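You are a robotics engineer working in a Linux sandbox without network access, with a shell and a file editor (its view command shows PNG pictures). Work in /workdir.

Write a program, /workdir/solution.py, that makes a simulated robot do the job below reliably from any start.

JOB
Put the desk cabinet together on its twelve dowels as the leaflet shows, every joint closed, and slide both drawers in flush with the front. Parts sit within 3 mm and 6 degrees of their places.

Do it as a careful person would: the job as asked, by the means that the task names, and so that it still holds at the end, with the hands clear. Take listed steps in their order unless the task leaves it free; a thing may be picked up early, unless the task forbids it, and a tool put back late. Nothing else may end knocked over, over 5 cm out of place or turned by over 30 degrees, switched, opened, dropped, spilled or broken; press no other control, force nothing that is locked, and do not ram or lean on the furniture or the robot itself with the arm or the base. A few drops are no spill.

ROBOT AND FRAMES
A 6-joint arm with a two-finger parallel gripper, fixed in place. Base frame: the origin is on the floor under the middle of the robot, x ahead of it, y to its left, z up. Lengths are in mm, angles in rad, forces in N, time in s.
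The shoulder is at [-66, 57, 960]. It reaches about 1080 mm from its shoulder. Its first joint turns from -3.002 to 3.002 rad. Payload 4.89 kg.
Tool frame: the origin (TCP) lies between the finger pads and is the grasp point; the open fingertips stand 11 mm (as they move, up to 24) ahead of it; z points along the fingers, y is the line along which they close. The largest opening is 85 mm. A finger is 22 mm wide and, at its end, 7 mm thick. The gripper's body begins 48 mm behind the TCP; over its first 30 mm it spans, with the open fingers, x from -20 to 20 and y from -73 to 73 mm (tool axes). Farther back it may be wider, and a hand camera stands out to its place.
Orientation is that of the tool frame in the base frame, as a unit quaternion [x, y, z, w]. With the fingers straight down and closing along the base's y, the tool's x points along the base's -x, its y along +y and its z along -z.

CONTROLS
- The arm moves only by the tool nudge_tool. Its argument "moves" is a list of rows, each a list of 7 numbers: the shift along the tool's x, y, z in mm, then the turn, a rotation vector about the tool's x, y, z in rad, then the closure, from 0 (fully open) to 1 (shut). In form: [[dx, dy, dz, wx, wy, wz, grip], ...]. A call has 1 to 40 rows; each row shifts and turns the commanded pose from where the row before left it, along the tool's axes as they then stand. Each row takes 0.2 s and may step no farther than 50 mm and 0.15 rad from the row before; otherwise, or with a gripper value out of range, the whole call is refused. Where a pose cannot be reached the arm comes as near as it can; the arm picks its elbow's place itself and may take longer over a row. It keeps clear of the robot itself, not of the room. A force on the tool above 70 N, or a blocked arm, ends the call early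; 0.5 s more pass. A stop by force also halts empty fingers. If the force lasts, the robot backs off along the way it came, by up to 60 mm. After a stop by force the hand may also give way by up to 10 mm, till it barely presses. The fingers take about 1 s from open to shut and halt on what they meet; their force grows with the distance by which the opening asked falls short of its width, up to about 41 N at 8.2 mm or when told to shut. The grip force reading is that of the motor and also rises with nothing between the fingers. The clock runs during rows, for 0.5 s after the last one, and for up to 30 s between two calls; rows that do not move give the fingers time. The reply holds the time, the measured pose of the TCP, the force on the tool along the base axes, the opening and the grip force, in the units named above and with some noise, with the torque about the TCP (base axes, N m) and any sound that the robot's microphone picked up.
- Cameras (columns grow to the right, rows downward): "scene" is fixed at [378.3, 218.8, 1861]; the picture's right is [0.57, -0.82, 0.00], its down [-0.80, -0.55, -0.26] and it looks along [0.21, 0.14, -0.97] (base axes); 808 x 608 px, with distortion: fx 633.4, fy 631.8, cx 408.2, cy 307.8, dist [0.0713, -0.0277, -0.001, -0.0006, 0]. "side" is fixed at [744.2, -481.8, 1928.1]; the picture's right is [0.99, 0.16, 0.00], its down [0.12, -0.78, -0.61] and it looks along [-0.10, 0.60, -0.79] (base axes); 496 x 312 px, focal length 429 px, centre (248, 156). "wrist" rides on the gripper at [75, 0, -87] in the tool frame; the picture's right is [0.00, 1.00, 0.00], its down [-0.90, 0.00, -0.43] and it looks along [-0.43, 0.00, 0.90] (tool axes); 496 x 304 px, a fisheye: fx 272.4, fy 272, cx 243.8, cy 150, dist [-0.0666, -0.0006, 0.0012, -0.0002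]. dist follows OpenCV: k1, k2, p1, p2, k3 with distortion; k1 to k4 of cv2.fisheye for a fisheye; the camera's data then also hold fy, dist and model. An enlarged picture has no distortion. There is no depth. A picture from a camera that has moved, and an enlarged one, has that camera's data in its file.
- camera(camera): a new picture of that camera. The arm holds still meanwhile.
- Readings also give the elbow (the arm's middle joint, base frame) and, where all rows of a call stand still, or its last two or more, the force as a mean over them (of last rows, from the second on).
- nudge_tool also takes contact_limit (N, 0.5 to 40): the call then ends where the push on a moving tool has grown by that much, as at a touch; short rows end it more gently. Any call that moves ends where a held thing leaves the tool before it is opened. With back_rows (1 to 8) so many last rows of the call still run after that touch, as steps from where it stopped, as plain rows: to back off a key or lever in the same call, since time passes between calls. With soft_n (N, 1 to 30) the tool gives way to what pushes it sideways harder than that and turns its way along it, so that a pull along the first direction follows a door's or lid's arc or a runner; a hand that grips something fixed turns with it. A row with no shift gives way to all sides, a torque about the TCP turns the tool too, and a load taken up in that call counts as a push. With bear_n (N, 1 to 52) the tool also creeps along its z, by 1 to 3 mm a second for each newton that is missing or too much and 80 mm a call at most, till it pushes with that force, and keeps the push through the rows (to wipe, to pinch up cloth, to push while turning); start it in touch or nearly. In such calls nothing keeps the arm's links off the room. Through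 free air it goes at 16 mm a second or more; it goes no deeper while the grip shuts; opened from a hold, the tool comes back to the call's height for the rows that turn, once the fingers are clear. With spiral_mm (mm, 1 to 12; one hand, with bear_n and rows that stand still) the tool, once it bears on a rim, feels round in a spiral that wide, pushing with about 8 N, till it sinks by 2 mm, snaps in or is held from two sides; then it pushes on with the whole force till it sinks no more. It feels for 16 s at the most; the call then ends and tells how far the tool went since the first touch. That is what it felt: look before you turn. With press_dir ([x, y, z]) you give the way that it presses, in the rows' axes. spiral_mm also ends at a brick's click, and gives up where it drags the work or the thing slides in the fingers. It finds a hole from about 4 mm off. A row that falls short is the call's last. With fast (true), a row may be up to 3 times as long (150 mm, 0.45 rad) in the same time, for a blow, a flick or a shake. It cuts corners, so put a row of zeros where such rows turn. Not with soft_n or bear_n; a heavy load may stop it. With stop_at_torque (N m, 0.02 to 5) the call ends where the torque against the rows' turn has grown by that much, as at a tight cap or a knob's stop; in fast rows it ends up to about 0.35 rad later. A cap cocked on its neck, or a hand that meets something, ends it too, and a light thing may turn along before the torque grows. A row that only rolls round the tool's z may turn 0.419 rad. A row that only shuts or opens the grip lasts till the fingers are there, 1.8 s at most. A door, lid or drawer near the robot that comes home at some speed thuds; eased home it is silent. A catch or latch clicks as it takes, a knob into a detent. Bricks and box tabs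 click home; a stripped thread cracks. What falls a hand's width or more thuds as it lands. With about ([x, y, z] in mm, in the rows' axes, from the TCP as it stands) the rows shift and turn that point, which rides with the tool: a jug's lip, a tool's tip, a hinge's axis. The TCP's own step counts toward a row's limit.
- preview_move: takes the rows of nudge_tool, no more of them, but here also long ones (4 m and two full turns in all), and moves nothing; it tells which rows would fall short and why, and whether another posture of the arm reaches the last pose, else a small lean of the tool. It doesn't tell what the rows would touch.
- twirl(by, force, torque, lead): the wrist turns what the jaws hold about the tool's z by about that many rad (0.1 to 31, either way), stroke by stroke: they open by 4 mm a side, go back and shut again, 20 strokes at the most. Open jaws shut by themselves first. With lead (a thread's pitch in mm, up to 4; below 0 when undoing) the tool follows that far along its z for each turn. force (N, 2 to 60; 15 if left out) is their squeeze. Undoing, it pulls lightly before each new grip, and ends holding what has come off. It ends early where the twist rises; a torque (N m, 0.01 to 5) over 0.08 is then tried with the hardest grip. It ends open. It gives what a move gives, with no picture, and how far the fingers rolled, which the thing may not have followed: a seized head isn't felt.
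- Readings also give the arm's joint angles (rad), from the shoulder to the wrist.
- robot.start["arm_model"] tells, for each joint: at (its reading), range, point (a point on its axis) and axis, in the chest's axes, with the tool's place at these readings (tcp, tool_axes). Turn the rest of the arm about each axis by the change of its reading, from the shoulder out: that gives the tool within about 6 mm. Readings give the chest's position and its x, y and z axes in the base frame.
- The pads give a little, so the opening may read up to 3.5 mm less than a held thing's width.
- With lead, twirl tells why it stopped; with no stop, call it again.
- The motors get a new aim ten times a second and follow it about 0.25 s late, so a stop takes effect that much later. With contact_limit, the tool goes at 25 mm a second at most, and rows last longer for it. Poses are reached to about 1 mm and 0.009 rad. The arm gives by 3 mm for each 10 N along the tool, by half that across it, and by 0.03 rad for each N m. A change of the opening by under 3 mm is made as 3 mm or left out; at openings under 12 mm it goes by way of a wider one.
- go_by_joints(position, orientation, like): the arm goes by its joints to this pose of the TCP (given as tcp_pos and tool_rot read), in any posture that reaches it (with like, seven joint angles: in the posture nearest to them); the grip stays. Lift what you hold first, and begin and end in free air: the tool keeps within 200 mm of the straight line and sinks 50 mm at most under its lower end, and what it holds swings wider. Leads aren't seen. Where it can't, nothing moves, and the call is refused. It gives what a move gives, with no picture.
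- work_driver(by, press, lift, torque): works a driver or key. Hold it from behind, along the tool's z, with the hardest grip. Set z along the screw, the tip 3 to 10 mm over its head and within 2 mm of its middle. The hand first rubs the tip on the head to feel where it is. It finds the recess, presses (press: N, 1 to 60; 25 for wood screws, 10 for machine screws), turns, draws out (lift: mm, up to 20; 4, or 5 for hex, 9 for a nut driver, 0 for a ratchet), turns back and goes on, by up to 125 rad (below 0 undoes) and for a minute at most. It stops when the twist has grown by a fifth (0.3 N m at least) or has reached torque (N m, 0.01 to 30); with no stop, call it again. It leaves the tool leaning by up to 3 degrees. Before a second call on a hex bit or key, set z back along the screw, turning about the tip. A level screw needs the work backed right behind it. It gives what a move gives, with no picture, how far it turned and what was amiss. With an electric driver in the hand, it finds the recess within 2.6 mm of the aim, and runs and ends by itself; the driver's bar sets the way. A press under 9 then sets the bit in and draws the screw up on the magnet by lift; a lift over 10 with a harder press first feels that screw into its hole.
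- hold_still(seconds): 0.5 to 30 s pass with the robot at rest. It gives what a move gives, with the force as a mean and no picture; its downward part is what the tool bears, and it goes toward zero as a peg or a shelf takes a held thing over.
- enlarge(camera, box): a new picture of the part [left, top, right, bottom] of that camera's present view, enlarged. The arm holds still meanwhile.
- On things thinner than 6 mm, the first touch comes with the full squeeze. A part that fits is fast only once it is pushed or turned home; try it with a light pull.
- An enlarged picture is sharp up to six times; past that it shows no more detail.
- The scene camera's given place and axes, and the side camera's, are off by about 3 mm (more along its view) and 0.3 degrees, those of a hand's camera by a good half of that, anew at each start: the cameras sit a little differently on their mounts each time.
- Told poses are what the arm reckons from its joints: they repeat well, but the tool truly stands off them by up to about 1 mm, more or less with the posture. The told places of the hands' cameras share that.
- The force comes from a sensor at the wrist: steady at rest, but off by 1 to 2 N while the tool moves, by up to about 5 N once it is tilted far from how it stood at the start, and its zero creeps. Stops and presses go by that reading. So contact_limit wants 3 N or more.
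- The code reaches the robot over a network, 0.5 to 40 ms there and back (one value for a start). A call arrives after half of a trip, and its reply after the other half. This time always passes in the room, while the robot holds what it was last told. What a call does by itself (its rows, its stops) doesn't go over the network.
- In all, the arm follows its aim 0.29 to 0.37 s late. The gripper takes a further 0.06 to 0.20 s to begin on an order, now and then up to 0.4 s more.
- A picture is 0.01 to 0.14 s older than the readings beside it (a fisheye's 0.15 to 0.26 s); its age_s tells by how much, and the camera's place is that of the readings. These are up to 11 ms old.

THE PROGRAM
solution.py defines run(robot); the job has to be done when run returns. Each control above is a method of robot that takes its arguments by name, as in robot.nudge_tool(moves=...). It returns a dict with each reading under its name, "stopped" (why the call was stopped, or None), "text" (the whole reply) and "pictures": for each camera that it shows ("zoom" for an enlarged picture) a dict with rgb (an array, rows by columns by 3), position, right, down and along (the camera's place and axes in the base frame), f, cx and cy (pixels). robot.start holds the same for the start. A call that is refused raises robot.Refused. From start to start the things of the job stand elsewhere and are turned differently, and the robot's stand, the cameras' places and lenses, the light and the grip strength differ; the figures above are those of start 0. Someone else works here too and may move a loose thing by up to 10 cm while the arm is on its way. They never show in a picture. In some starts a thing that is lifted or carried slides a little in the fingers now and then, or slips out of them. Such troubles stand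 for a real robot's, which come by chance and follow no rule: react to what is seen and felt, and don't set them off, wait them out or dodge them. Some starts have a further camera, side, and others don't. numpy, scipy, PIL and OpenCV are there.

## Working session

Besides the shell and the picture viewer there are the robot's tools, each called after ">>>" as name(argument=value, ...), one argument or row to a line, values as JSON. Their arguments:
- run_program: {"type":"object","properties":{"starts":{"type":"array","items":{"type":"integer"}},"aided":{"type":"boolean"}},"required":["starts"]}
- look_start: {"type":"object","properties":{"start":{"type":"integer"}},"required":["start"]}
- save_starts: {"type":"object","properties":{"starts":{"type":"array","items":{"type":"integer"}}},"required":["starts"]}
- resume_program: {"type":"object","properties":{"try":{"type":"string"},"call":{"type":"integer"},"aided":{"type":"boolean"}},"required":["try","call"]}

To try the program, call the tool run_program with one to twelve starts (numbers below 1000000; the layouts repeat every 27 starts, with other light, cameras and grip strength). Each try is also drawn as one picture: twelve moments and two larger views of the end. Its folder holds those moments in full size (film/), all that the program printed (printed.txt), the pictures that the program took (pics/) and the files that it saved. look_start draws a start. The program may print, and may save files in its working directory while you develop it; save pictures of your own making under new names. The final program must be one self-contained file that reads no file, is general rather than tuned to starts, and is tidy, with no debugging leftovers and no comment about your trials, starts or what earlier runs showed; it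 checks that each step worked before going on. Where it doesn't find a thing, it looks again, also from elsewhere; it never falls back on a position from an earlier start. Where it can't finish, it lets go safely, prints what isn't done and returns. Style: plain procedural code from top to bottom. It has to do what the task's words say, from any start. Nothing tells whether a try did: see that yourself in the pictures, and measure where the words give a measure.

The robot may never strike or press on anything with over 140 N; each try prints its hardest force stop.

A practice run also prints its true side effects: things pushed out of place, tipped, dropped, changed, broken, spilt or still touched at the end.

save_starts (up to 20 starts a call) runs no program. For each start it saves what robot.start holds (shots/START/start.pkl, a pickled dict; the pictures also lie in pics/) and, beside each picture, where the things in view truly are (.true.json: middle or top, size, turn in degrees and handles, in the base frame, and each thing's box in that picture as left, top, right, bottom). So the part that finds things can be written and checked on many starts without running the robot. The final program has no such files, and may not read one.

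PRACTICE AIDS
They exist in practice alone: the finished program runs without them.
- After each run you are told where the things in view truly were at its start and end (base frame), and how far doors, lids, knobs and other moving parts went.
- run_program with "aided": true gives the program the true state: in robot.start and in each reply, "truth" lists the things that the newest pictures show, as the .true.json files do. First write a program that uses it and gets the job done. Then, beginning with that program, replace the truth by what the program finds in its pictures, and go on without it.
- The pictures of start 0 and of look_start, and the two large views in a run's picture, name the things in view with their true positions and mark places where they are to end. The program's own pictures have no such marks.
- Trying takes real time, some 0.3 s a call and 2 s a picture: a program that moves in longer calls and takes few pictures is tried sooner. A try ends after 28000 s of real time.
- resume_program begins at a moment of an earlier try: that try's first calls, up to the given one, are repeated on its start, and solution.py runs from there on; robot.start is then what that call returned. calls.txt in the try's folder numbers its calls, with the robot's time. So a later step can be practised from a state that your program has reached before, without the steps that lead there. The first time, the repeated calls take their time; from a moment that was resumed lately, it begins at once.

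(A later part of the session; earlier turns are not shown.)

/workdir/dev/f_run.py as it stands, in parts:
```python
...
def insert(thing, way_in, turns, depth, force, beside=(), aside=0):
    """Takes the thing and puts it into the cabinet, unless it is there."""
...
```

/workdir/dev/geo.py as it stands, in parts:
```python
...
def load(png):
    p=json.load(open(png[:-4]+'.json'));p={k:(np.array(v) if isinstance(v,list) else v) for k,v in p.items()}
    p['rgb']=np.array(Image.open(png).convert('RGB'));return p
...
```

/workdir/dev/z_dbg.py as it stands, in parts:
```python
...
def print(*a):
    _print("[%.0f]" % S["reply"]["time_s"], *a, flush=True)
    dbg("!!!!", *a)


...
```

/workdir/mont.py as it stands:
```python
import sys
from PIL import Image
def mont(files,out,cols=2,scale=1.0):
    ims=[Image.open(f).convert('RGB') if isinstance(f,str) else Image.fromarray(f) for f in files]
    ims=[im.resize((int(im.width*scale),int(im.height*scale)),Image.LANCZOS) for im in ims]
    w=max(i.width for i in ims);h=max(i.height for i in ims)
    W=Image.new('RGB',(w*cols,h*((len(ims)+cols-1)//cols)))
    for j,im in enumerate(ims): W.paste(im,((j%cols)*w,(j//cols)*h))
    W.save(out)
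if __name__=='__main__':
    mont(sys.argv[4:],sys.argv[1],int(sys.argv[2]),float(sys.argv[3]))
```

View /workdir/pics/a.png

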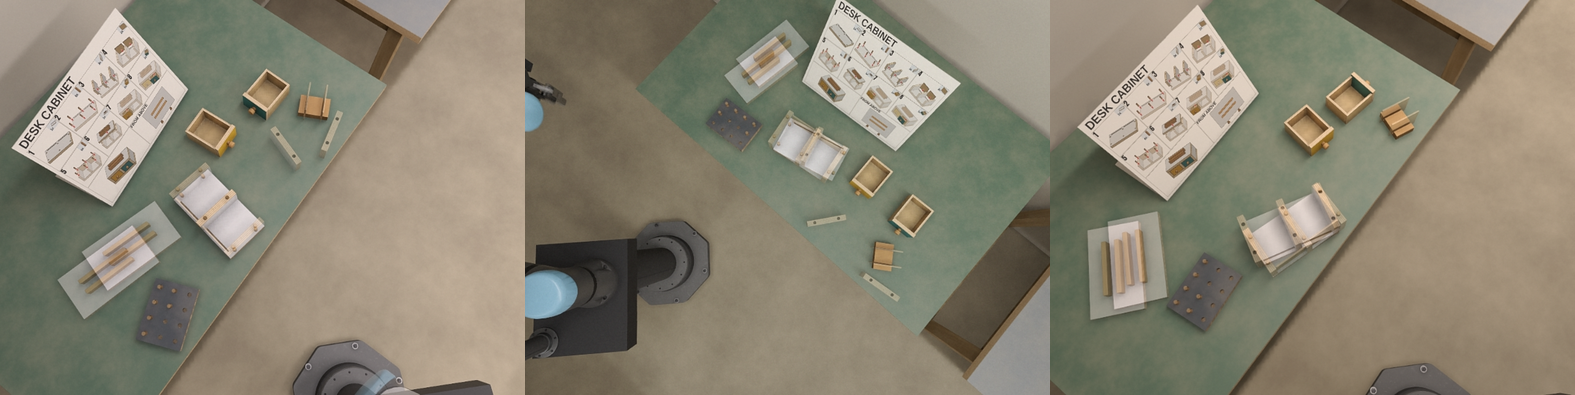

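>>> run_program(
  starts=[2997,3003,3008,3009,3010,3011,3012,3013,3014,3015,3016,3017],
)

```text
start 2997: the program ran to its end; ended at 880 s after 497 calls; force stops 0; side effects: none; picture: runs/062_start2997/film.png
truly, at the start (base frame, mm): cabinet base middle [684.0, 550.0, 750.0], turned 41.0 degrees; beech dowel middle [372.0, 603.0, 762.0], turned -57.0 degrees; beech dowel middle [394.0, 570.0, 762.0], turned -57.0 degrees; beech dowel middle [416.0, 536.0, 762.0], turned -57.0 degrees; beech dowel middle [438.0, 503.0, 762.0], turned -57.0 degrees; beech dowel middle [405.0, 625.0, 762.0], turned -57.0 degrees; beech dowel middle [427.0, 592.0, 762.0], turned -57.0 degrees; beech dowel middle [449.0, 558.0, 762.0], turned -57.0 degrees; beech dowel middle [471.0, 525.0, 762.0], turned -57.0 degrees; beech dowel middle [439.0, 647.0, 762.0], turned -57.0 degrees; beech dowel middle [461.0, 614.0, 762.0], turned -57.0 degrees; beech dowel middle [483.0, 580.0, 762.0], turned -57.0 degrees; beech dowel middle [505.0, 547.0, 762.0], turned -57.0 degrees; cabinet upright middle [775.0, 267.0, 770.0], turned -30.0 degrees; cabinet upright middle [579.0, 408.0, 770.0], turned 61.0 degrees; cabinet upright middle [1025.0, 124.0, 770.0], turned 132.0 degrees
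truly, at the end (base frame, mm): cabinet base middle [641.0, 506.0, 750.0], turned 56.0 degrees; cabinet upright middle [579.0, 417.0, 791.0], turned -124.0 degrees; cabinet upright middle [640.0, 506.0, 791.0], turned 55.0 degrees; cabinet upright middle [702.0, 596.0, 791.0], turned 56.0 degrees; thin back panel middle [563.0, 493.0, 786.0], turned 56.0 degrees; yellow drawer middle [626.0, 450.0, 790.0], turned 56.0 degrees; thin back panel middle [626.0, 582.0, 786.0], turned 56.0 degrees; teal drawer middle [687.0, 540.0, 790.0], turned 56.0 degrees; cabinet top middle [640.0, 506.0, 843.0], turned -125.0 degrees
The cabinet is together and both drawers are in.

start 3003: the program ran to its end; ended at 1166 s after 604 calls; force stops 0; side effects: none; picture: runs/062_start3003/film.png
truly, at the start (base frame, mm): cabinet base middle [758.0, 506.0, 750.0], turned 130.0 degrees; beech dowel middle [453.0, 454.0, 762.0], turned -35.0 degrees; beech dowel middle [486.0, 432.0, 762.0], turned -35.0 degrees; beech dowel middle [519.0, 409.0, 762.0], turned -35.0 degrees; beech dowel middle [551.0, 386.0, 762.0], turned -35.0 degrees; beech dowel middle [476.0, 487.0, 762.0], turned -35.0 degrees; beech dowel middle [508.0, 465.0, 762.0], turned -35.0 degrees; beech dowel middle [541.0, 442.0, 762.0], turned -35.0 degrees; beech dowel middle [574.0, 419.0, 762.0], turned -35.0 degrees; beech dowel middle [498.0, 520.0, 762.0], turned -35.0 degrees; beech dowel middle [531.0, 497.0, 762.0], turned -35.0 degrees; beech dowel middle [564.0, 475.0, 762.0], turned -35.0 degrees; beech dowel middle [597.0, 452.0, 762.0], turned -35.0 degrees; cabinet upright middle [685.0, 351.0, 770.0], turned -124.0 degrees; cabinet upright middle [677.0, 234.0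, 770.0], turned 27.0 degrees; cabinet upright middle [819.0, 219.0, 770.0], turned -162.0 degrees
truly, at the end (base frame, mm): cabinet base middle [696.0, 383.0, 750.0], turned 53.0 degrees; cabinet upright middle [630.0, 297.0, 791.0], turned -127.0 degrees; cabinet upright middle [695.0, 383.0, 791.0], turned 51.0 degrees; cabinet upright middle [761.0, 469.0, 791.0], turned -127.0 degrees; thin back panel middle [619.0, 373.0, 786.0], turned 53.0 degrees; yellow drawer middle [676.0, 328.0, 790.0], turned 53.0 degrees; thin back panel middle [685.0, 460.0, 786.0], turned 53.0 degrees; teal drawer middle [744.0, 414.0, 790.0], turned 53.0 degrees; cabinet top middle [695.0, 383.0, 843.0], turned 53.0 degrees
The cabinet is together and both drawers are in.

start 3008: the program ran to its end; ended at 995 s after 549 calls; force stops 0; side effects: none; picture: runs/062_start3008/film.png
truly, at the start (base frame, mm): cabinet base middle [641.0, 354.0, 750.0], turned 64.0 degrees; beech dowel middle [316.0, 454.0, 762.0], turned -31.0 degrees; beech dowel middle [351.0, 434.0, 762.0], turned -31.0 degrees; beech dowel middle [385.0, 414.0, 762.0], turned -31.0 degrees; beech dowel middle [419.0, 393.0, 762.0], turned -31.0 degrees; beech dowel middle [336.0, 489.0, 762.0], turned -31.0 degrees; beech dowel middle [371.0, 468.0, 762.0], turned -31.0 degrees; beech dowel middle [405.0, 448.0, 762.0], turned -31.0 degrees; beech dowel middle [440.0, 428.0, 762.0], turned -31.0 degrees; beech dowel middle [357.0, 523.0, 762.0], turned -31.0 degrees; beech dowel middle [391.0, 503.0, 762.0], turned -31.0 degrees; beech dowel middle [426.0, 482.0, 762.0], turned -31.0 degrees; beech dowel middle [460.0, 462.0, 762.0], turned -31.0 degrees; cabinet upright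 middle [704.0, 145.0, 770.0], turned 3.0 degrees; cabinet upright middle [761.0, 51.0, 770.0], turned -45.0 degrees; cabinet upright middle [837.0, -81.0, 770.0], turned 74.0 degrees
truly, at the end (base frame, mm): cabinet base middle [641.0, 354.0, 750.0], turned 64.0 degrees; beech dowel middle [630.0, 240.0, 764.0], turned -59.0 degrees; beech dowel middle [558.0, 274.0, 764.0], turned -56.0 degrees; beech dowel middle [676.0, 337.0, 764.0], turned -60.0 degrees; beech dowel middle [605.0, 372.0, 764.0], turned -59.0 degrees; beech dowel middle [724.0, 435.0, 764.0], turned -59.0 degrees; beech dowel middle [652.0, 469.0, 764.0], turned -59.0 degrees; beech dowel middle [630.0, 240.0, 817.0], turned -60.0 degrees; beech dowel middle [676.0, 337.0, 817.0], turned -59.0 degrees; beech dowel middle [605.0, 372.0, 817.0], turned -157.0 degrees; beech dowel middle [724.0, 434.0, 817.0], turned -60.0 degrees; beech dowel middle [652.0, 469.0, 817.0], turned -59.0 degrees; cabinet upright middle [640.0, 354.0, 791.0], turned -117.0 degrees; cabinet upright middle [594.0, 257.0, 791.0], turned -116.0 degrees; cabinet upright middle [688.0, 452.0, 791.0], turned 64.0 degrees; thin back panel middle [570.0, 328.0, 786.0], turned 64.0 degrees
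upper dowel: the dowel 3 slipped in the fingers
The cabinet is together and both drawers are in.

start 3009: the program ran to its end; ended at 899 s after 500 calls; force stops 0; side effects: none; picture: runs/062_start3009/film.png
truly, at the start (base frame, mm): cabinet base middle [746.0, 231.0, 750.0], turned 55.0 degrees; beech dowel middle [445.0, 389.0, 762.0], turned -44.0 degrees; beech dowel middle [474.0, 362.0, 762.0], turned -44.0 degrees; beech dowel middle [503.0, 334.0, 762.0], turned -44.0 degrees; beech dowel middle [532.0, 306.0, 762.0], turned -44.0 degrees; beech dowel middle [473.0, 418.0, 762.0], turned -44.0 degrees; beech dowel middle [502.0, 390.0, 762.0], turned -44.0 degrees; beech dowel middle [531.0, 363.0, 762.0], turned -44.0 degrees; beech dowel middle [559.0, 335.0, 762.0], turned -44.0 degrees; beech dowel middle [501.0, 447.0, 762.0], turned -44.0 degrees; beech dowel middle [530.0, 419.0, 762.0], turned -44.0 degrees; beech dowel middle [558.0, 391.0, 762.0], turned -44.0 degrees; beech dowel middle [587.0, 364.0, 762.0], turned -44.0 degrees; cabinet upright middle [795.0, 65.0, 770.0], turned -8.0 degrees; cabinet upright middle [859.0, -3.0, 770.0], turned -41.0 degrees; cabinet upright middle [902.0, -56.0, 770.0], turned -26.0 degrees
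truly, at the end (base frame, mm): cabinet base middle [746.0, 231.0, 750.0], turned 55.0 degrees; cabinet upright middle [745.0, 230.0, 791.0], turned -125.0 degrees; cabinet upright middle [683.0, 142.0, 791.0], turned -125.0 degrees; cabinet upright middle [808.0, 319.0, 791.0], turned -125.0 degrees; thin back panel middle [669.0, 218.0, 786.0], turned 55.0 degrees; yellow drawer middle [729.0, 175.0, 790.0], turned 55.0 degrees; thin back panel middle [734.0, 305.0, 786.0], turned -125.0 degrees; teal drawer middle [793.0, 265.0, 790.0], turned 55.0 degrees; cabinet top middle [745.0, 230.0, 843.0], turned 54.0 degrees
The cabinet is together and both drawers are in.

start 3010: the program ran to its end; ended at 1060 s after 617 calls; force stops 0; side effects: none; picture: runs/062_start3010/film.png
truly, at the start (base frame, mm): cabinet base middle [783.0, 276.0, 750.0], turned -49.0 degrees; beech dowel middle [437.0, 346.0, 762.0], turned -38.0 degrees; beech dowel middle [468.0, 321.0, 762.0], turned -38.0 degrees; beech dowel middle [499.0, 296.0, 762.0], turned -38.0 degrees; beech dowel middle [531.0, 271.0, 762.0], turned -38.0 degrees; beech dowel middle [461.0, 377.0, 762.0], turned -38.0 degrees; beech dowel middle [493.0, 352.0, 762.0], turned -38.0 degrees; beech dowel middle [524.0, 327.0, 762.0], turned -38.0 degrees; beech dowel middle [555.0, 303.0, 762.0], turned -38.0 degrees; beech dowel middle [486.0, 408.0, 762.0], turned -38.0 degrees; beech dowel middle [517.0, 384.0, 762.0], turned -38.0 degrees; beech dowel middle [549.0, 359.0, 762.0], turned -38.0 degrees; beech dowel middle [580.0, 334.0, 762.0], turned -38.0 degrees; cabinet upright middle [683.0, 138.0, 770.0], turned -112.0 degrees; cabinet upright middle [773.0, 60.0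, 770.0], turned -46.0 degrees; cabinet upright middle [949.0, -22.0, 770.0], turned -60.0 degrees
truly, at the end (base frame, mm): cabinet base middle [783.0, 276.0, 750.0], turned -49.0 degrees; cabinet upright middle [783.0, 276.0, 791.0], turned -50.0 degrees; cabinet upright middle [712.0, 357.0, 791.0], turned -49.0 degrees; cabinet upright middle [853.0, 193.0, 791.0], turned -49.0 degrees; thin back panel middle [790.0, 353.0, 786.0], turned -49.0 degrees; yellow drawer middle [732.0, 305.0, 790.0], turned -49.0 degrees; thin back panel middle [861.0, 272.0, 786.0], turned 131.0 degrees; teal drawer middle [803.0, 223.0, 790.0], turned -49.0 degrees; cabinet top middle [782.0, 275.0, 843.0], turned 130.0 degrees
The cabinet is together and both drawers are in.

start 3011: the program ran to its end; ended at 1097 s after 596 calls; force stops 0; side effects: none; picture: runs/062_start3011/film.png
truly, at the start (base frame, mm): cabinet base middle [636.0, 402.0, 750.0], turned 162.0 degrees; beech dowel middle [312.0, 493.0, 762.0], turned -17.0 degrees; beech dowel middle [351.0, 481.0, 762.0], turned -17.0 degrees; beech dowel middle [389.0, 470.0, 762.0], turned -17.0 degrees; beech dowel middle [427.0, 458.0, 762.0], turned -17.0 degrees; beech dowel middle [324.0, 531.0, 762.0], turned -17.0 degrees; beech dowel middle [362.0, 520.0, 762.0], turned -17.0 degrees; beech dowel middle [400.0, 508.0, 762.0], turned -17.0 degrees; beech dowel middle [439.0, 497.0, 762.0], turned -17.0 degrees; beech dowel middle [335.0, 569.0, 762.0], turned -17.0 degrees; beech dowel middle [374.0, 558.0, 762.0], turned -17.0 degrees; beech dowel middle [412.0, 546.0, 762.0], turned -17.0 degrees; beech dowel middle [450.0, 535.0, 762.0], turned -17.0 degrees; cabinet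 upright middle [693.0, 178.0, 770.0], turned -31.0 degrees; cabinet upright middle [914.0, 274.0, 770.0], turned -42.0 degrees; cabinet upright middle [755.0, 142.0, 770.0], turned -36.0 degrees
truly, at the end (base frame, mm): cabinet base middle [592.0, 356.0, 750.0], turned 162.0 degrees; cabinet upright middle [592.0, 356.0, 791.0], turned -18.0 degrees; cabinet upright middle [489.0, 389.0, 791.0], turned -17.0 degrees; cabinet upright middle [696.0, 324.0, 791.0], turned -17.0 degrees; thin back panel middle [628.0, 287.0, 786.0], turned -17.0 degrees; yellow drawer middle [649.0, 358.0, 790.0], turned 163.0 degrees; thin back panel middle [523.0, 318.0, 786.0], turned -18.0 degrees; teal drawer middle [546.0, 390.0, 790.0], turned 163.0 degrees; cabinet top middle [592.0, 356.0, 843.0], turned -17.0 degrees; dowel block middle [381.0, 514.0, 749.0], turned -17.0 degrees
back panel: the back panel 1 slipped in the fingers
drawer: the yellow drawer was not gripped, the fingers closed to 0.0 mm
The cabinet is together and both drawers are in.

start 3012: the program ran to its end; ended at 1290 s after 707 calls; force stops 0; side effects: none; picture: runs/062_start3012/film.png
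truly, at the start (base frame, mm): cabinet base middle [674.0, 468.0, 750.0], turned 46.0 degrees; beech dowel middle [486.0, 633.0, 762.0], turned -31.0 degrees; beech dowel middle [521.0, 613.0, 762.0], turned -31.0 degrees; beech dowel middle [555.0, 592.0, 762.0], turned -31.0 degrees; beech dowel middle [589.0, 572.0, 762.0], turned -31.0 degrees; beech dowel middle [507.0, 667.0, 762.0], turned -31.0 degrees; beech dowel middle [541.0, 647.0, 762.0], turned -31.0 degrees; beech dowel middle [575.0, 627.0, 762.0], turned -31.0 degrees; beech dowel middle [610.0, 606.0, 762.0], turned -31.0 degrees; beech dowel middle [527.0, 702.0, 762.0], turned -31.0 degrees; beech dowel middle [561.0, 681.0, 762.0], turned -31.0 degrees; beech dowel middle [596.0, 661.0, 762.0], turned -31.0 degrees; beech dowel middle [630.0, 641.0, 762.0], turned -31.0 degrees; cabinet upright middle [1072.0, 15.0, 770.0], turned 140.0 degrees; cabinet upright middle [748.0, 285.0, 770.0], turned 87.0 degrees; cabinet upright middle [935.0, 57.0, 770.0], turned 45.0 degrees
truly, at the end (base frame, mm): cabinet base middle [672.0, 461.0, 750.0], turned 47.0 degrees; cabinet upright middle [746.0, 540.0, 791.0], turned 47.0 degrees; cabinet upright middle [671.0, 461.0, 791.0], turned 46.0 degrees; cabinet upright middle [597.0, 382.0, 791.0], turned 47.0 degrees; thin back panel middle [593.0, 461.0, 786.0], turned 47.0 degrees; yellow drawer middle [647.0, 409.0, 790.0], turned 47.0 degrees; thin back panel middle [667.0, 540.0, 786.0], turned -133.0 degrees; teal drawer middle [722.0, 488.0, 790.0], turned 47.0 degrees; cabinet top middle [672.0, 461.0, 843.0], turned 47.0 degrees
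The cabinet is together and both drawers are in.

start 3013: the program ran to its end; ended at 868 s after 487 calls; force stops 0; side effects: none; picture: runs/062_start3013/film.png
truly, at the start (base frame, mm): cabinet base middle [718.0, 448.0, 750.0], turned -49.0 degrees; beech dowel middle [349.0, 585.0, 762.0], turned -53.0 degrees; beech dowel middle [373.0, 554.0, 762.0], turned -53.0 degrees; beech dowel middle [397.0, 522.0, 762.0], turned -53.0 degrees; beech dowel middle [421.0, 490.0, 762.0], turned -53.0 degrees; beech dowel middle [380.0, 610.0, 762.0], turned -53.0 degrees; beech dowel middle [405.0, 578.0, 762.0], turned -53.0 degrees; beech dowel middle [429.0, 546.0, 762.0], turned -53.0 degrees; beech dowel middle [453.0, 514.0, 762.0], turned -53.0 degrees; beech dowel middle [412.0, 634.0, 762.0], turned -53.0 degrees; beech dowel middle [436.0, 602.0, 762.0], turned -53.0 degrees; beech dowel middle [461.0, 570.0, 762.0], turned -53.0 degrees; beech dowel middle [485.0, 538.0, 762.0], turned -53.0 degrees; cabinet upright middle [608.0, 342.0, 770.0], turned 83.0 degrees; cabinet upright middle [723.0, 180.0, 770.0], turned -158.0 degrees; cabinet upright middle [826.0, 124.0, 770.0], turned -44.0 degrees
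truly, at the end (base frame, mm): cabinet base middle [718.0, 448.0, 750.0], turned -49.0 degrees; beech dowel middle [760.0, 340.0, 764.0], turned -82.0 degrees; beech dowel middle [688.0, 422.0, 764.0], turned -82.0 degrees; beech dowel middle [677.0, 555.0, 764.0], turned -79.0 degrees; beech dowel middle [617.0, 502.0, 764.0], turned -79.0 degrees; beech dowel middle [688.0, 422.0, 817.0], turned -83.0 degrees; beech dowel middle [617.0, 502.0, 817.0], turned -82.0 degrees; beech dowel middle [820.0, 393.0, 764.0], turned -82.0 degrees; beech dowel middle [748.0, 474.0, 764.0], turned -81.0 degrees; beech dowel middle [820.0, 393.0, 817.0], turned -82.0 degrees; beech dowel middle [760.0, 340.0, 817.0], turned -83.0 degrees; beech dowel middle [749.0, 474.0, 817.0], turned -92.0 degrees; beech dowel middle [678.0, 555.0, 817.0], turned -83.0 degrees; cabinet upright middle [718.0, 448.0, 791.0], turned 131.0 degrees; cabinet upright middle [647.0, 528.0, 791.0], turned -49.0 degrees; cabinet upright middle [790.0, 366.0, 791.0], turned -48.0 degrees
The cabinet is together and both drawers are in.

start 3014: the program ran to its end; ended at 1368 s after 733 calls; force stops 0; side effects: none; picture: runs/062_start3014/film.png
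truly, at the start (base frame, mm): cabinet base middle [737.0, 540.0, 750.0], turned -162.0 degrees; beech dowel middle [415.0, 620.0, 762.0], turned -56.0 degrees; beech dowel middle [437.0, 586.0, 762.0], turned -56.0 degrees; beech dowel middle [460.0, 553.0, 762.0], turned -56.0 degrees; beech dowel middle [482.0, 520.0, 762.0], turned -56.0 degrees; beech dowel middle [448.0, 642.0, 762.0], turned -56.0 degrees; beech dowel middle [471.0, 609.0, 762.0], turned -56.0 degrees; beech dowel middle [493.0, 575.0, 762.0], turned -56.0 degrees; beech dowel middle [515.0, 542.0, 762.0], turned -56.0 degrees; beech dowel middle [482.0, 664.0, 762.0], turned -56.0 degrees; beech dowel middle [504.0, 631.0, 762.0], turned -56.0 degrees; beech dowel middle [526.0, 598.0, 762.0], turned -56.0 degrees; beech dowel middle [548.0, 564.0, 762.0], turned -56.0 degrees; cabinet upright middle [698.0, 334.0, 770.0], turned -123.0 degrees; cabinet upright middle [785.0, 255.0, 770.0], turned 147.0 degrees; cabinet upright middle [885.0, 255.0, 770.0], turned -31.0 degrees
truly, at the end (base frame, mm): cabinet base middle [677.0, 451.0, 750.0], turned -158.0 degrees; cabinet upright middle [677.0, 451.0, 791.0], turned 22.0 degrees; cabinet upright middle [777.0, 492.0, 791.0], turned -158.0 degrees; cabinet upright middle [576.0, 410.0, 791.0], turned -158.0 degrees; thin back panel middle [747.0, 421.0, 786.0], turned 22.0 degrees; yellow drawer middle [720.0, 489.0, 790.0], turned -158.0 degrees; thin back panel middle [646.0, 382.0, 786.0], turned 22.0 degrees; teal drawer middle [619.0, 448.0, 790.0], turned -158.0 degrees; cabinet top middle [677.0, 451.0, 843.0], turned -158.0 degrees
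outer upright: the upright 1 slipped in the fingers
The cabinet is together and both drawers are in.

start 3015: the program ran to its end; ended at 1397 s after 747 calls; force stops 1, the hardest at 70 N; side effects: none; picture: runs/062_start3015/film.png
truly, at the start (base frame, mm): cabinet base middle [836.0, 396.0, 750.0], turned 134.0 degrees; beech dowel middle [514.0, 395.0, 762.0], turned -33.0 degrees; beech dowel middle [548.0, 373.0, 762.0], turned -33.0 degrees; beech dowel middle [581.0, 352.0, 762.0], turned -33.0 degrees; beech dowel middle [615.0, 330.0, 762.0], turned -33.0 degrees; beech dowel middle [536.0, 429.0, 762.0], turned -33.0 degrees; beech dowel middle [569.0, 407.0, 762.0], turned -33.0 degrees; beech dowel middle [603.0, 386.0, 762.0], turned -33.0 degrees; beech dowel middle [637.0, 364.0, 762.0], turned -33.0 degrees; beech dowel middle [557.0, 462.0, 762.0], turned -33.0 degrees; beech dowel middle [591.0, 441.0, 762.0], turned -33.0 degrees; beech dowel middle [625.0, 419.0, 762.0], turned -33.0 degrees; beech dowel middle [658.0, 398.0, 762.0], turned -33.0 degrees; cabinet upright middle [802.0, 159.0, 770.0], turned 62.0 degrees; cabinet upright middle [714.0, 291.0, 770.0], turned 117.0 degrees; cabinet upright middle [991.0, -46.0, 770.0], turned 76.0 degrees
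truly, at the end (base frame, mm): cabinet base middle [728.0, 288.0, 750.0], turned 50.0 degrees; cabinet upright middle [659.0, 205.0, 791.0], turned 50.0 degrees; cabinet upright middle [727.0, 288.0, 791.0], turned 50.0 degrees; cabinet upright middle [797.0, 371.0, 791.0], turned 50.0 degrees; thin back panel middle [720.0, 364.0, 786.0], turned 50.0 degrees; yellow drawer middle [709.0, 234.0, 790.0], turned 50.0 degrees; thin back panel middle [651.0, 281.0, 786.0], turned 50.0 degrees; teal drawer middle [777.0, 316.0, 790.0], turned 50.0 degrees; cabinet top middle [728.0, 288.0, 843.0], turned 50.0 degrees
lower dowel: the arm stopped in row 4: the force on the tool passed its limit at 70 N (the readings are from after the stop); the commanded pose is now the measured one
lower dowel: the dowel 8 slipped in the fingers
back panel: the back panel 2 slipped in the fingers
The cabinet is together and both drawers are in.

start 3016: the program ran to its end; ended at 1063 s after 618 calls; force stops 0; side effects: none; picture: runs/062_start3016/film.png
truly, at the start (base frame, mm): cabinet base middle [742.0, 408.0, 750.0], turned 106.0 degrees; beech dowel middle [439.0, 540.0, 762.0], turned -33.0 degrees; beech dowel middle [473.0, 518.0, 762.0], turned -33.0 degrees; beech dowel middle [506.0, 496.0, 762.0], turned -33.0 degrees; beech dowel middle [540.0, 474.0, 762.0], turned -33.0 degrees; beech dowel middle [461.0, 573.0, 762.0], turned -33.0 degrees; beech dowel middle [495.0, 551.0, 762.0], turned -33.0 degrees; beech dowel middle [528.0, 529.0, 762.0], turned -33.0 degrees; beech dowel middle [562.0, 508.0, 762.0], turned -33.0 degrees; beech dowel middle [483.0, 607.0, 762.0], turned -33.0 degrees; beech dowel middle [517.0, 585.0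, 762.0], turned -33.0 degrees; beech dowel middle [550.0, 563.0, 762.0], turned -33.0 degrees; beech dowel middle [584.0, 541.0, 762.0], turned -33.0 degrees; cabinet upright middle [839.0, 252.0, 770.0], turned -58.0 degrees; cabinet upright middle [891.0, 195.0, 770.0], turned 112.0 degrees; cabinet upright middle [926.0, 108.0, 770.0], turned -59.0 degrees
truly, at the end (base frame, mm): cabinet base middle [683.0, 438.0, 750.0], turned 51.0 degrees; cabinet upright middle [682.0, 438.0, 791.0], turned -130.0 degrees; cabinet upright middle [615.0, 353.0, 791.0], turned 51.0 degrees; cabinet upright middle [750.0, 522.0, 791.0], turned -128.0 degrees; thin back panel middle [604.0, 431.0, 786.0], turned 51.0 degrees; yellow drawer middle [662.0, 383.0, 790.0], turned 51.0 degrees; thin back panel middle [672.0, 515.0, 786.0], turned 51.0 degrees; teal drawer middle [731.0, 468.0, 790.0], turned 51.0 degrees; cabinet top middle [682.0, 437.0, 843.0], turned -129.0 degrees
The cabinet is together and both drawers are in.

start 3017: the program ran to its end; ended at 980 s after 526 calls; force stops 0; side effects: none; picture: runs/062_start3017/film.png
truly, at the start (base frame, mm): cabinet base middle [703.0, 467.0, 750.0], turned 134.0 degrees; beech dowel middle [382.0, 604.0, 762.0], turned -71.0 degrees; beech dowel middle [396.0, 566.0, 762.0], turned -71.0 degrees; beech dowel middle [409.0, 529.0, 762.0], turned -71.0 degrees; beech dowel middle [422.0, 491.0, 762.0], turned -71.0 degrees; beech dowel middle [420.0, 617.0, 762.0], turned -71.0 degrees; beech dowel middle [433.0, 580.0, 762.0], turned -71.0 degrees; beech dowel middle [447.0, 542.0, 762.0], turned -71.0 degrees; beech dowel middle [460.0, 504.0, 762.0], turned -71.0 degrees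; beech dowel middle [458.0, 631.0, 762.0], turned -71.0 degrees; beech dowel middle [471.0, 593.0, 762.0], turned -71.0 degrees; beech dowel middle [484.0, 555.0, 762.0], turned -71.0 degrees; beech dowel middle [498.0, 517.0, 762.0], turned -71.0 degrees; cabinet upright middle [730.0, 151.0, 770.0], turned -153.0 degrees; cabinet upright middle [870.0, 130.0, 770.0], turned -31.0 degrees; cabinet upright middle [558.0, 421.0, 770.0], turned 58.0 degrees
truly, at the end (base frame, mm): cabinet base middle [613.0, 366.0, 750.0], turned 134.0 degrees; cabinet upright middle [689.0, 289.0, 791.0], turned -46.0 degrees; cabinet upright middle [538.0, 444.0, 791.0], turned -46.0 degrees; cabinet upright middle [613.0, 365.0, 791.0], turned 134.0 degrees; thin back panel middle [613.0, 290.0, 786.0], turned -46.0 degrees; yellow drawer middle [664.0, 340.0, 790.0], turned 134.0 degrees; thin back panel middle [536.0, 366.0, 786.0], turned -46.0 degrees; teal drawer middle [588.0, 418.0, 790.0], turned 134.0 degrees; cabinet top middle [613.0, 366.0, 843.0], turned 134.0 degrees
outer upright: the upright 2 slipped in the fingers
The cabinet is together and both drawers are in.
```

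```bash
cd /workdir && python3 - <<'E'
import json,glob,cv2
from mont import mont
ims=[]
fs=sorted(glob.glob('runs/062_start3008/pics/*_zoom.json'))
z=[json.load(open(f))["position"][2] for f in fs]
i=[i for i in range(len(fs)-5) if all(abs(v-1002)<4 for v in [z[i],z[i+1],z[i+2],z[i+3],z[i+4],z[i+5]])][-1]
for f in fs[i:i+6]:
    im=cv2.imread(f[:-4]+'png')[...,::-1].copy(); cv2.putText(im,f[-13:-10],(5,20),0,.7,(255,255,0),2); ims.append(im)
mont(ims,'pics/a.png',3,1)
E
ls runs/062_start3015/pics | grep png | head -60 | tr '\n' ' '; ls runs/062_start3015; head -5 runs/062_start3015/calls.txt
```

```text
000_scene.png 000_side.png 000_wrist.png 005_scene.png 006_zoom.png 007_zoom.png 009_zoom.png 010_zoom.png 013_zoom.png 015_zoom.png 018_zoom.png 020_zoom.png 023_zoom.png 025_zoom.png 028_zoom.png 036_zoom.png 037_zoom.png 055_zoom.png 073_zoom.png 081_zoom.png 082_zoom.png 115_zoom.png 122_zoom.png 123_zoom.png 155_scene.png 167_zoom.png 174_zoom.png 175_zoom.png 183_scene.png 185_zoom.png 187_zoom.png 190_zoom.png 191_zoom.png 193_zoom.png 195_zoom.png 198_zoom.png 204_zoom.png 205_zoom.png 230_zoom.png 237_zoom.png 238_zoom.png 266_zoom.png 272_zoom.png 273_zoom.png 296_zoom.png 303_zoom.png 304_zoom.png 324_scene.png 326_zoom.png 331_zoom.png 336_zoom.png 343_zoom.png 344_zoom.png 365_zoom.png 371_zoom.png 372_zoom.png 385_scene.png 387_zoom.png 394_zoom.png 400_zoom.png calls.txt
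film
film.png
pics
printed.txt
solution.py
1 4.7 s nudge_tool
2 5.5 s go_by_joints
3 6.9 s nudge_tool
4 6.9 s camera
5 10.6 s enlarge
```

View /workdir/pics/a.png

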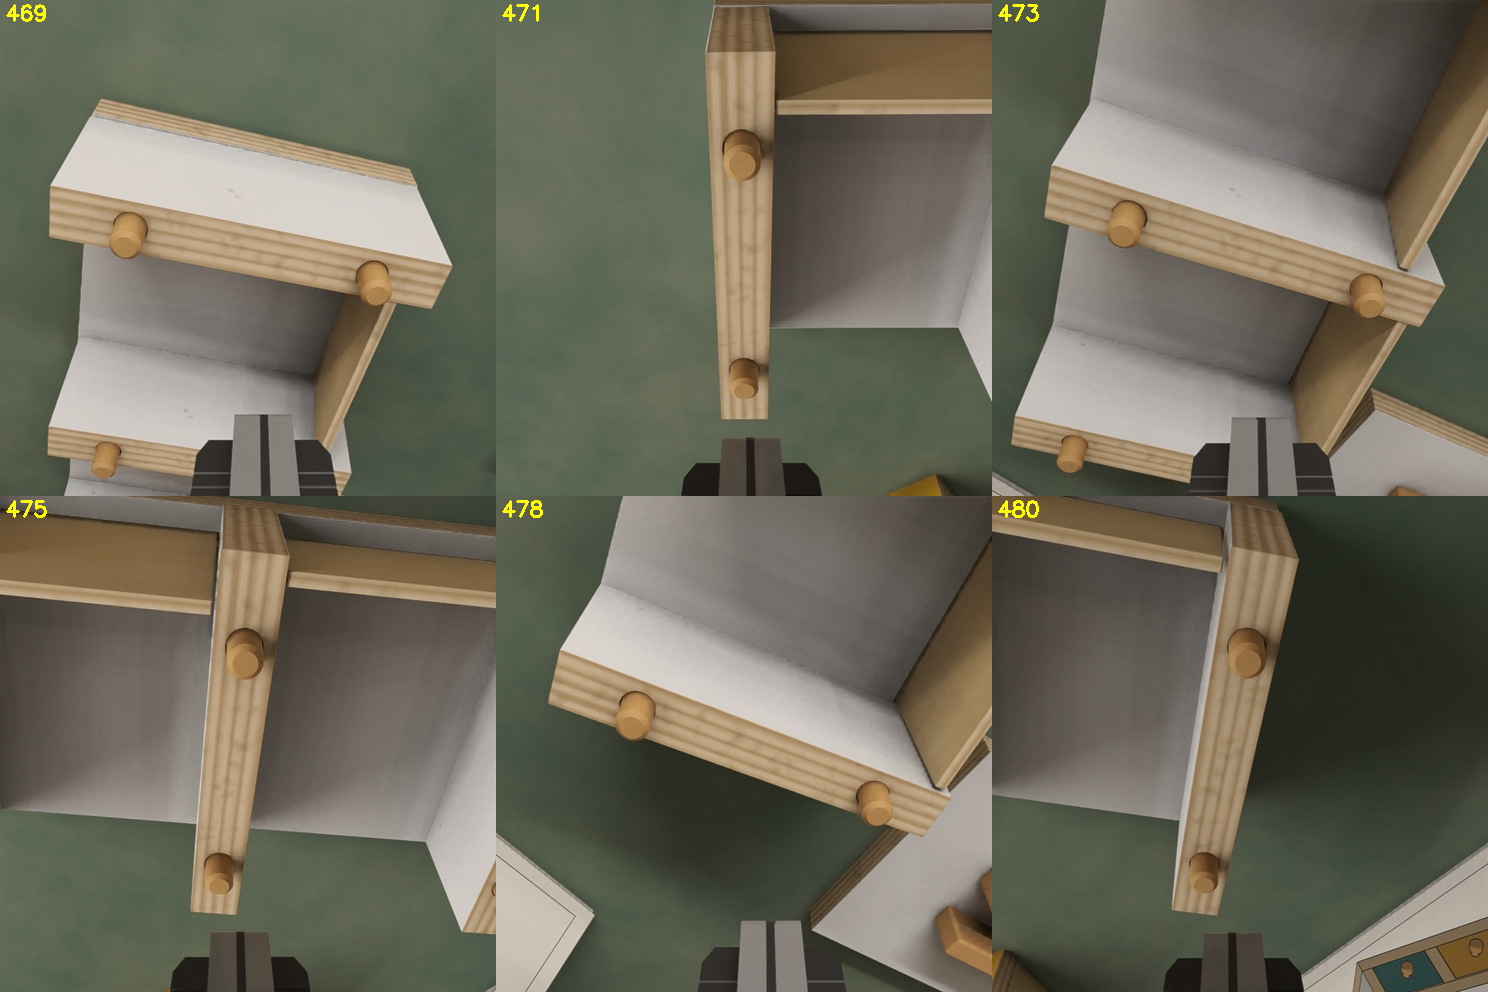

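```bash
cd /workdir && python3 - <<'E'
import json,glob,cv2
from mont import mont
ims=[]
for run in ('062_start3011','061_start3002'):
    fs=sorted(glob.glob('runs/%s/pics/*.png'%run))
    print(run,[f.split('/')[-1][:-4] for f in fs[-48:]])
    print([l.strip() for l in open('runs/%s/calls.txt'%run) if 'hold' in l])
E
sed -n 105,140p runs/062_start3015/calls.txt | tr '\n' ';'
```

```text
062_start3011 ['385_zoom', '398_zoom', '404_zoom', '405_zoom', '418_zoom', '424_zoom', '425_zoom', '438_zoom', '444_zoom', '445_zoom', '467_zoom', '473_zoom', '474_zoom', '494_zoom', '495_zoom', '497_zoom', '499_zoom', '501_zoom', '503_zoom', '505_zoom', '507_zoom', '514_zoom', '515_zoom', '532_zoom', '534_zoom', '537_zoom', '547_scene', '549_zoom', '551_zoom', '553_zoom', '555_zoom', '558_zoom', '564_zoom', '577_zoom', '582_zoom', '588_zoom', '593_zoom', '595_zoom', '598_scene', '600_zoom', '606_zoom', '614_zoom', '620_zoom', '634_zoom', '639_zoom', '644_zoom', '646_zoom', '648_zoom']
['250 431.7 s hold_still', '491 861.1 s hold_still']
061_start3002 ['456_zoom', '470_zoom', '476_zoom', '477_zoom', '490_zoom', '491_zoom', '493_zoom', '495_zoom', '497_zoom', '499_zoom', '501_zoom', '504_zoom', '511_zoom', '512_zoom', '530_zoom', '532_zoom', '535_scene', '537_zoom', '543_zoom', '551_zoom', '562_scene', '564_zoom', '566_zoom', '568_zoom', '570_zoom', '572_zoom', '575_zoom', '586_scene', '588_zoom', '590_zoom', '592_zoom', '594_zoom', '596_zoom', '603_zoom', '617_zoom', '622_zoom', '628_zoom', '630_zoom', '633_scene', '635_zoom', '641_zoom', '649_zoom', '656_zoom', '671_zoom', '676_zoom', '681_zoom', '683_zoom', '685_zoom']
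['506 883.8 s hold_still', '529 952.6 s hold_still']
105 178.8 s nudge_tool;106 180.3 s nudge_tool;107 181.1 s nudge_tool;108 198.3 s nudge_tool;109 199.3 s nudge_tool;110 201.3 s nudge_tool;111 203.2 s nudge_tool;112 204.6 s nudge_tool;113 205.6 s nudge_tool;114 207.5 s nudge_tool;115 208.5 s nudge_tool;116 209.7 s nudge_tool;117 210.9 s nudge_tool;118 212.5 s nudge_tool;119 214.5 s nudge_tool;120 216.6 s nudge_tool;121 218.4 s nudge_tool;122 219.8 s nudge_tool;123 221.8 s hold_still;124 223.8 s nudge_tool;125 229.9 s nudge_tool;126 230.7 s go_by_joints;127 232.1 s nudge_tool;128 232.1 s camera;129 238.3 s nudge_tool;130 240.9 s nudge_tool;131 243.0 s nudge_tool;132 245.0 s nudge_tool;133 246.6 s nudge_tool;134 247.8 s nudge_tool;135 248.7 s nudge_tool;136 252.6 s nudge_tool;137 253.4 s go_by_joints;138 255.1 s nudge_tool;139 255.1 s enlarge;140 256.3 s nudge_tool;
```

```bash
cd /workdir && python3 - <<'E'
import json,glob,cv2
from mont import mont
ims=[]
for run,ks in (('062_start3011',(532,537,551,558)),('061_start3002',(537,551,566,575)),('062_start3015',(81,122,123,174))):
    for k in ks:
        f='runs/%s/pics/%03d_zoom.png'%(run,k)
        im=cv2.resize(cv2.imread(f)[...,::-1],(400,400)).copy(); cv2.putText(im,run[-4:]+" %d"%k,(5,20),0,.7,(255,255,0),2); ims.append(im)
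        print(run,k,json.load(open(f[:-3]+'json'))["position"])
mont(ims,'pics/a.png',4,1)
E
```

```text
062_start3011 532 [689.2, 366.2, 994.8]
062_start3011 537 [791.7, 259.3, 955.8]
062_start3011 551 [797.3, 143.7, 981.3]
062_start3011 558 [783.3, 198.2, 955.5]
061_start3002 537 [865.0, 333.5, 936.7]
061_start3002 551 [808.4, 243.8, 955.4]
061_start3002 566 [903.6, 182.2, 976.4]
061_start3002 575 [834.2, 311.6, 939.9]
062_start3015 81 [810.7, 260.8, 907.5]
062_start3015 122 [777.5, 387.5, 893.4]
062_start3015 123 [777.5, 387.5, 893.4]
062_start3015 174 [736.9, 339.6, 908.8]
```

View /workdir/pics/a.png

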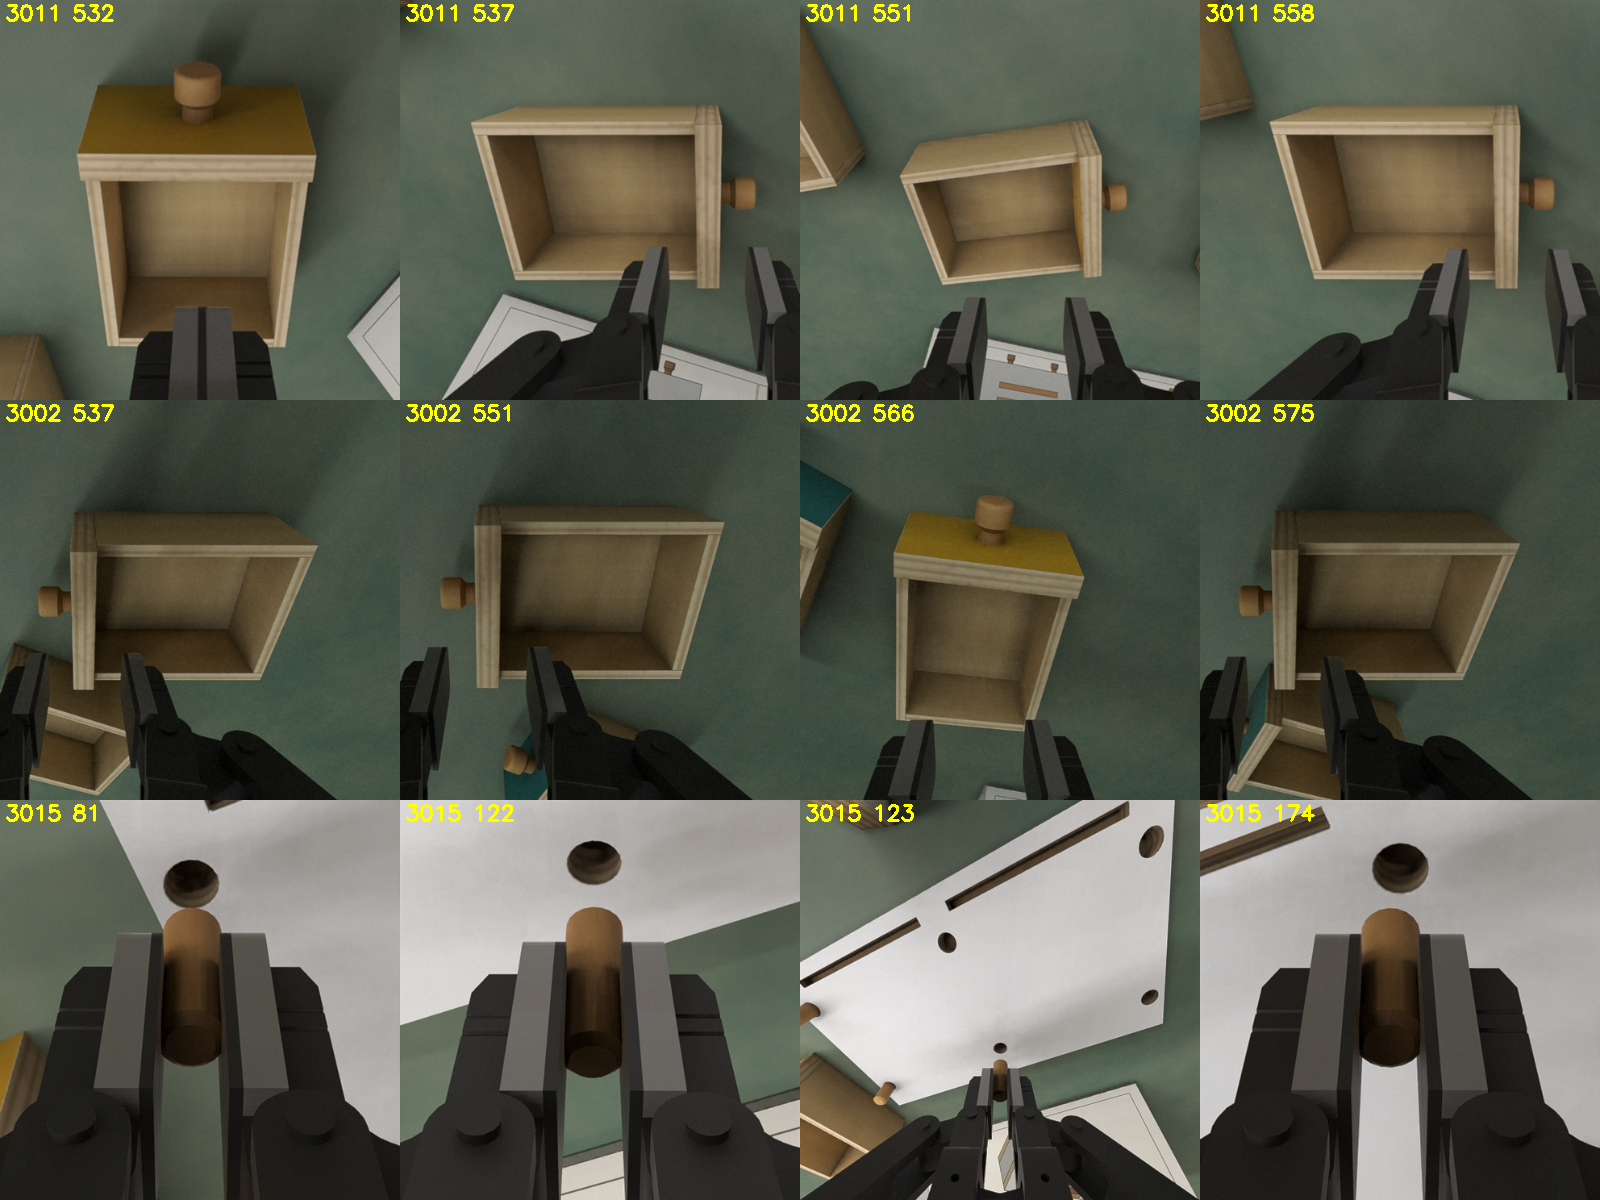

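```bash
cd /workdir && cat > dev/endchk.py <<'E'
"""lines: start  base x y yaw | 3 uprights x y | panel x y | yellow x y | panel x y | teal x y | top x y"""
import sys,numpy as np
R=lambda a: np.array([[np.cos(a),-np.sin(a)],[np.sin(a),np.cos(a)]])
for l in sys.stdin:
    v=list(map(float,l.split())); s=int(v[0]); b=np.array(v[1:3]); a=np.radians(v[3]); P=np.array(v[4:]).reshape(-1,2)
    b=b+np.clip((P[:3].sum(0)+P[7])/4-b,-1,1)*0.4
    U=(P[:3]-b)@R(a); a+=np.clip(0.7*(U[:,0]*U[:,1]).sum()/(U[:,0]**2).sum(),-.007,.007)
    Q=(P-b)@R(a)
    want=np.array([[np.round(q[0]/108)*108,0] for q in Q[:3]]+[[np.sign(Q[3][0])*54,54.9],[-54,-18.4],[np.sign(Q[5][0])*54,54.9],[54,-18.4],[0,0]])
    E=Q-want; n=np.linalg.norm(E,axis=1)
    print(s,"uprights %.1f top %.1f"%(n[:3].max(),n[7]),"panels",E[3].round(1),E[5].round(1),"yellow",E[4].round(1),"teal",E[6].round(1))
E
python3 dev/endchk.py <<'E'
2997 641 506 56 579 417 640 506 702 596 563 493 626 450 626 582 687 540 640 506
3003 696 383 53 630 297 695 383 761 469 619 373 676 328 685 460 744 414 695 383
3009 746 231 55 745 230 683 142 808 319 669 218 729 175 734 305 793 265 745 230
3010 783 276 -49 783 276 712 357 853 193 790 353 732 305 861 272 803 223 782 275
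3011 592 356 162 592 356 489 389 696 324 628 287 649 358 523 318 546 390 592 356
3012 672 461 47 746 540 671 461 597 382 593 461 647 409 667 540 722 488 672 461
3014 677 451 -158 677 451 777 492 576 410 747 421 720 489 646 382 619 448 677 451
3015 728 288 50 659 205 727 288 797 371 720 364 709 234 651 281 777 316 728 288
3016 683 438 51 682 438 615 353 750 522 604 431 662 383 672 515 731 468 682 437
3017 613 366 134 689 289 538 444 613 365 613 290 664 340 536 366 588 418 613 366
E
python3 - <<'E'
import ast,re
s=open('/workdir/solution.py').read(); t=ast.parse(s)
print(len(s.split('\n')),'lines; longest',max(map(len,s.split('\n'))))
names=[n.name for n in ast.walk(t) if isinstance(n,ast.FunctionDef)]+[x.id for n in t.body if isinstance(n,ast.Assign) for tg in n.targets for x in ast.walk(tg) if isinstance(x,ast.Name)]
print('unused',[n for n in names if len(re.findall(r'\b%s\b'%n,s))<2])
for f in [n for n in ast.walk(t) if isinstance(n,ast.FunctionDef)]:
    st={x.id for x in ast.walk(f) if isinstance(x,ast.Name) and isinstance(x.ctx,ast.Store)}|{a.arg for a in f.args.args}
    ld={x.id for x in ast.walk(f) if isinstance(x,ast.Name) and isinstance(x.ctx,ast.Load)}
    if st-ld-{'_'}: print(f.name,st-ld-{'_'})
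print(re.findall(r'(?i)truth|open\(|pickle|imwrite|debug|trial|earlier|TEST',s))
E
cmp solution.py sol_061.py && echo same
```

```text
2997 uprights 0.8 top 0.7 panels [-0.7  1.9] [0.4 0.1] yellow [-0.6 -1.1] teal [ 0.1 -0.7]
3003 uprights 0.7 top 0.7 panels [-0.3  0.1] [0.9 0.2] yellow [-1.7  0.8] teal [-0.1 -1.3]
3009 uprights 1.0 top 1.0 panels [-0.6  0.5] [ 0.  -2.5] yellow [-1.2 -0. ] teal [ 1.3 -0.5]
3010 uprights 1.0 top 1.1 panels [0.2 1. ] [-0.1  1.9] yellow [-1.4 -0.9] teal [-0.9 -0.7]
3011 uprights 1.1 top 0.1 panels [-1.1  0.1] [0.3 2.3] yellow [ 0.3 -0.6] teal [0.2 0. ]
3012 uprights 0.9 top 0.2 panels [0.  2.5] [0.3 2.7] yellow [-0.9  0.9] teal [0.1 0.3]
3014 uprights 0.9 top 0.1 panels [ 0.4 -0.7] [ 0.6 -2.6] yellow [-0.2 -0.6] teal [ 0.8 -0.6]
3015 uprights 0.9 top 0.1 panels [-0.7 -0.2] [-0.6 -0.3] yellow [ 0.4 -1.7] teal [-1.1 -1.4]
3016 uprights 0.7 top 1.1 panels [-0.5  2.2] [-0.5  1.8] yellow [-1.7  0.3] teal [-0.2 -0.4]
3017 uprights 1.0 top 0.1 panels [-0.4 -1.9] [-0.3  0.4] yellow [-0.1  0. ] teal [0.8 0.2]
2386 lines; longest 151
unused ['run']
grips_of {'found'}
['test', 'test', 'test']
same
```

```bash
cd /workdir && cat > dev/lastpics.py <<'E'
import sys,glob,cv2
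sys.path.insert(0,'/workdir')
from mont import mont
ims=[]
for k in (-2,-1):
  for run in sys.argv[1:]:
    f=sorted(glob.glob('/workdir/runs/*start%s/pics/*_zoom.png'%run),key=lambda f:int(f.split('/')[-1].split('_')[0]))[k]
    im=cv2.imread(f)[...,::-1].copy(); cv2.putText(im,run,(5,20),0,.7,(255,255,0),2); ims.append(im)
mont(ims,'/workdir/pics/a.png',len(sys.argv)-1,min(1.1,3.4/(len(sys.argv)-1)))
E
python3 dev/lastpics.py 3008 3013 3020
```

```text
(no output)
```

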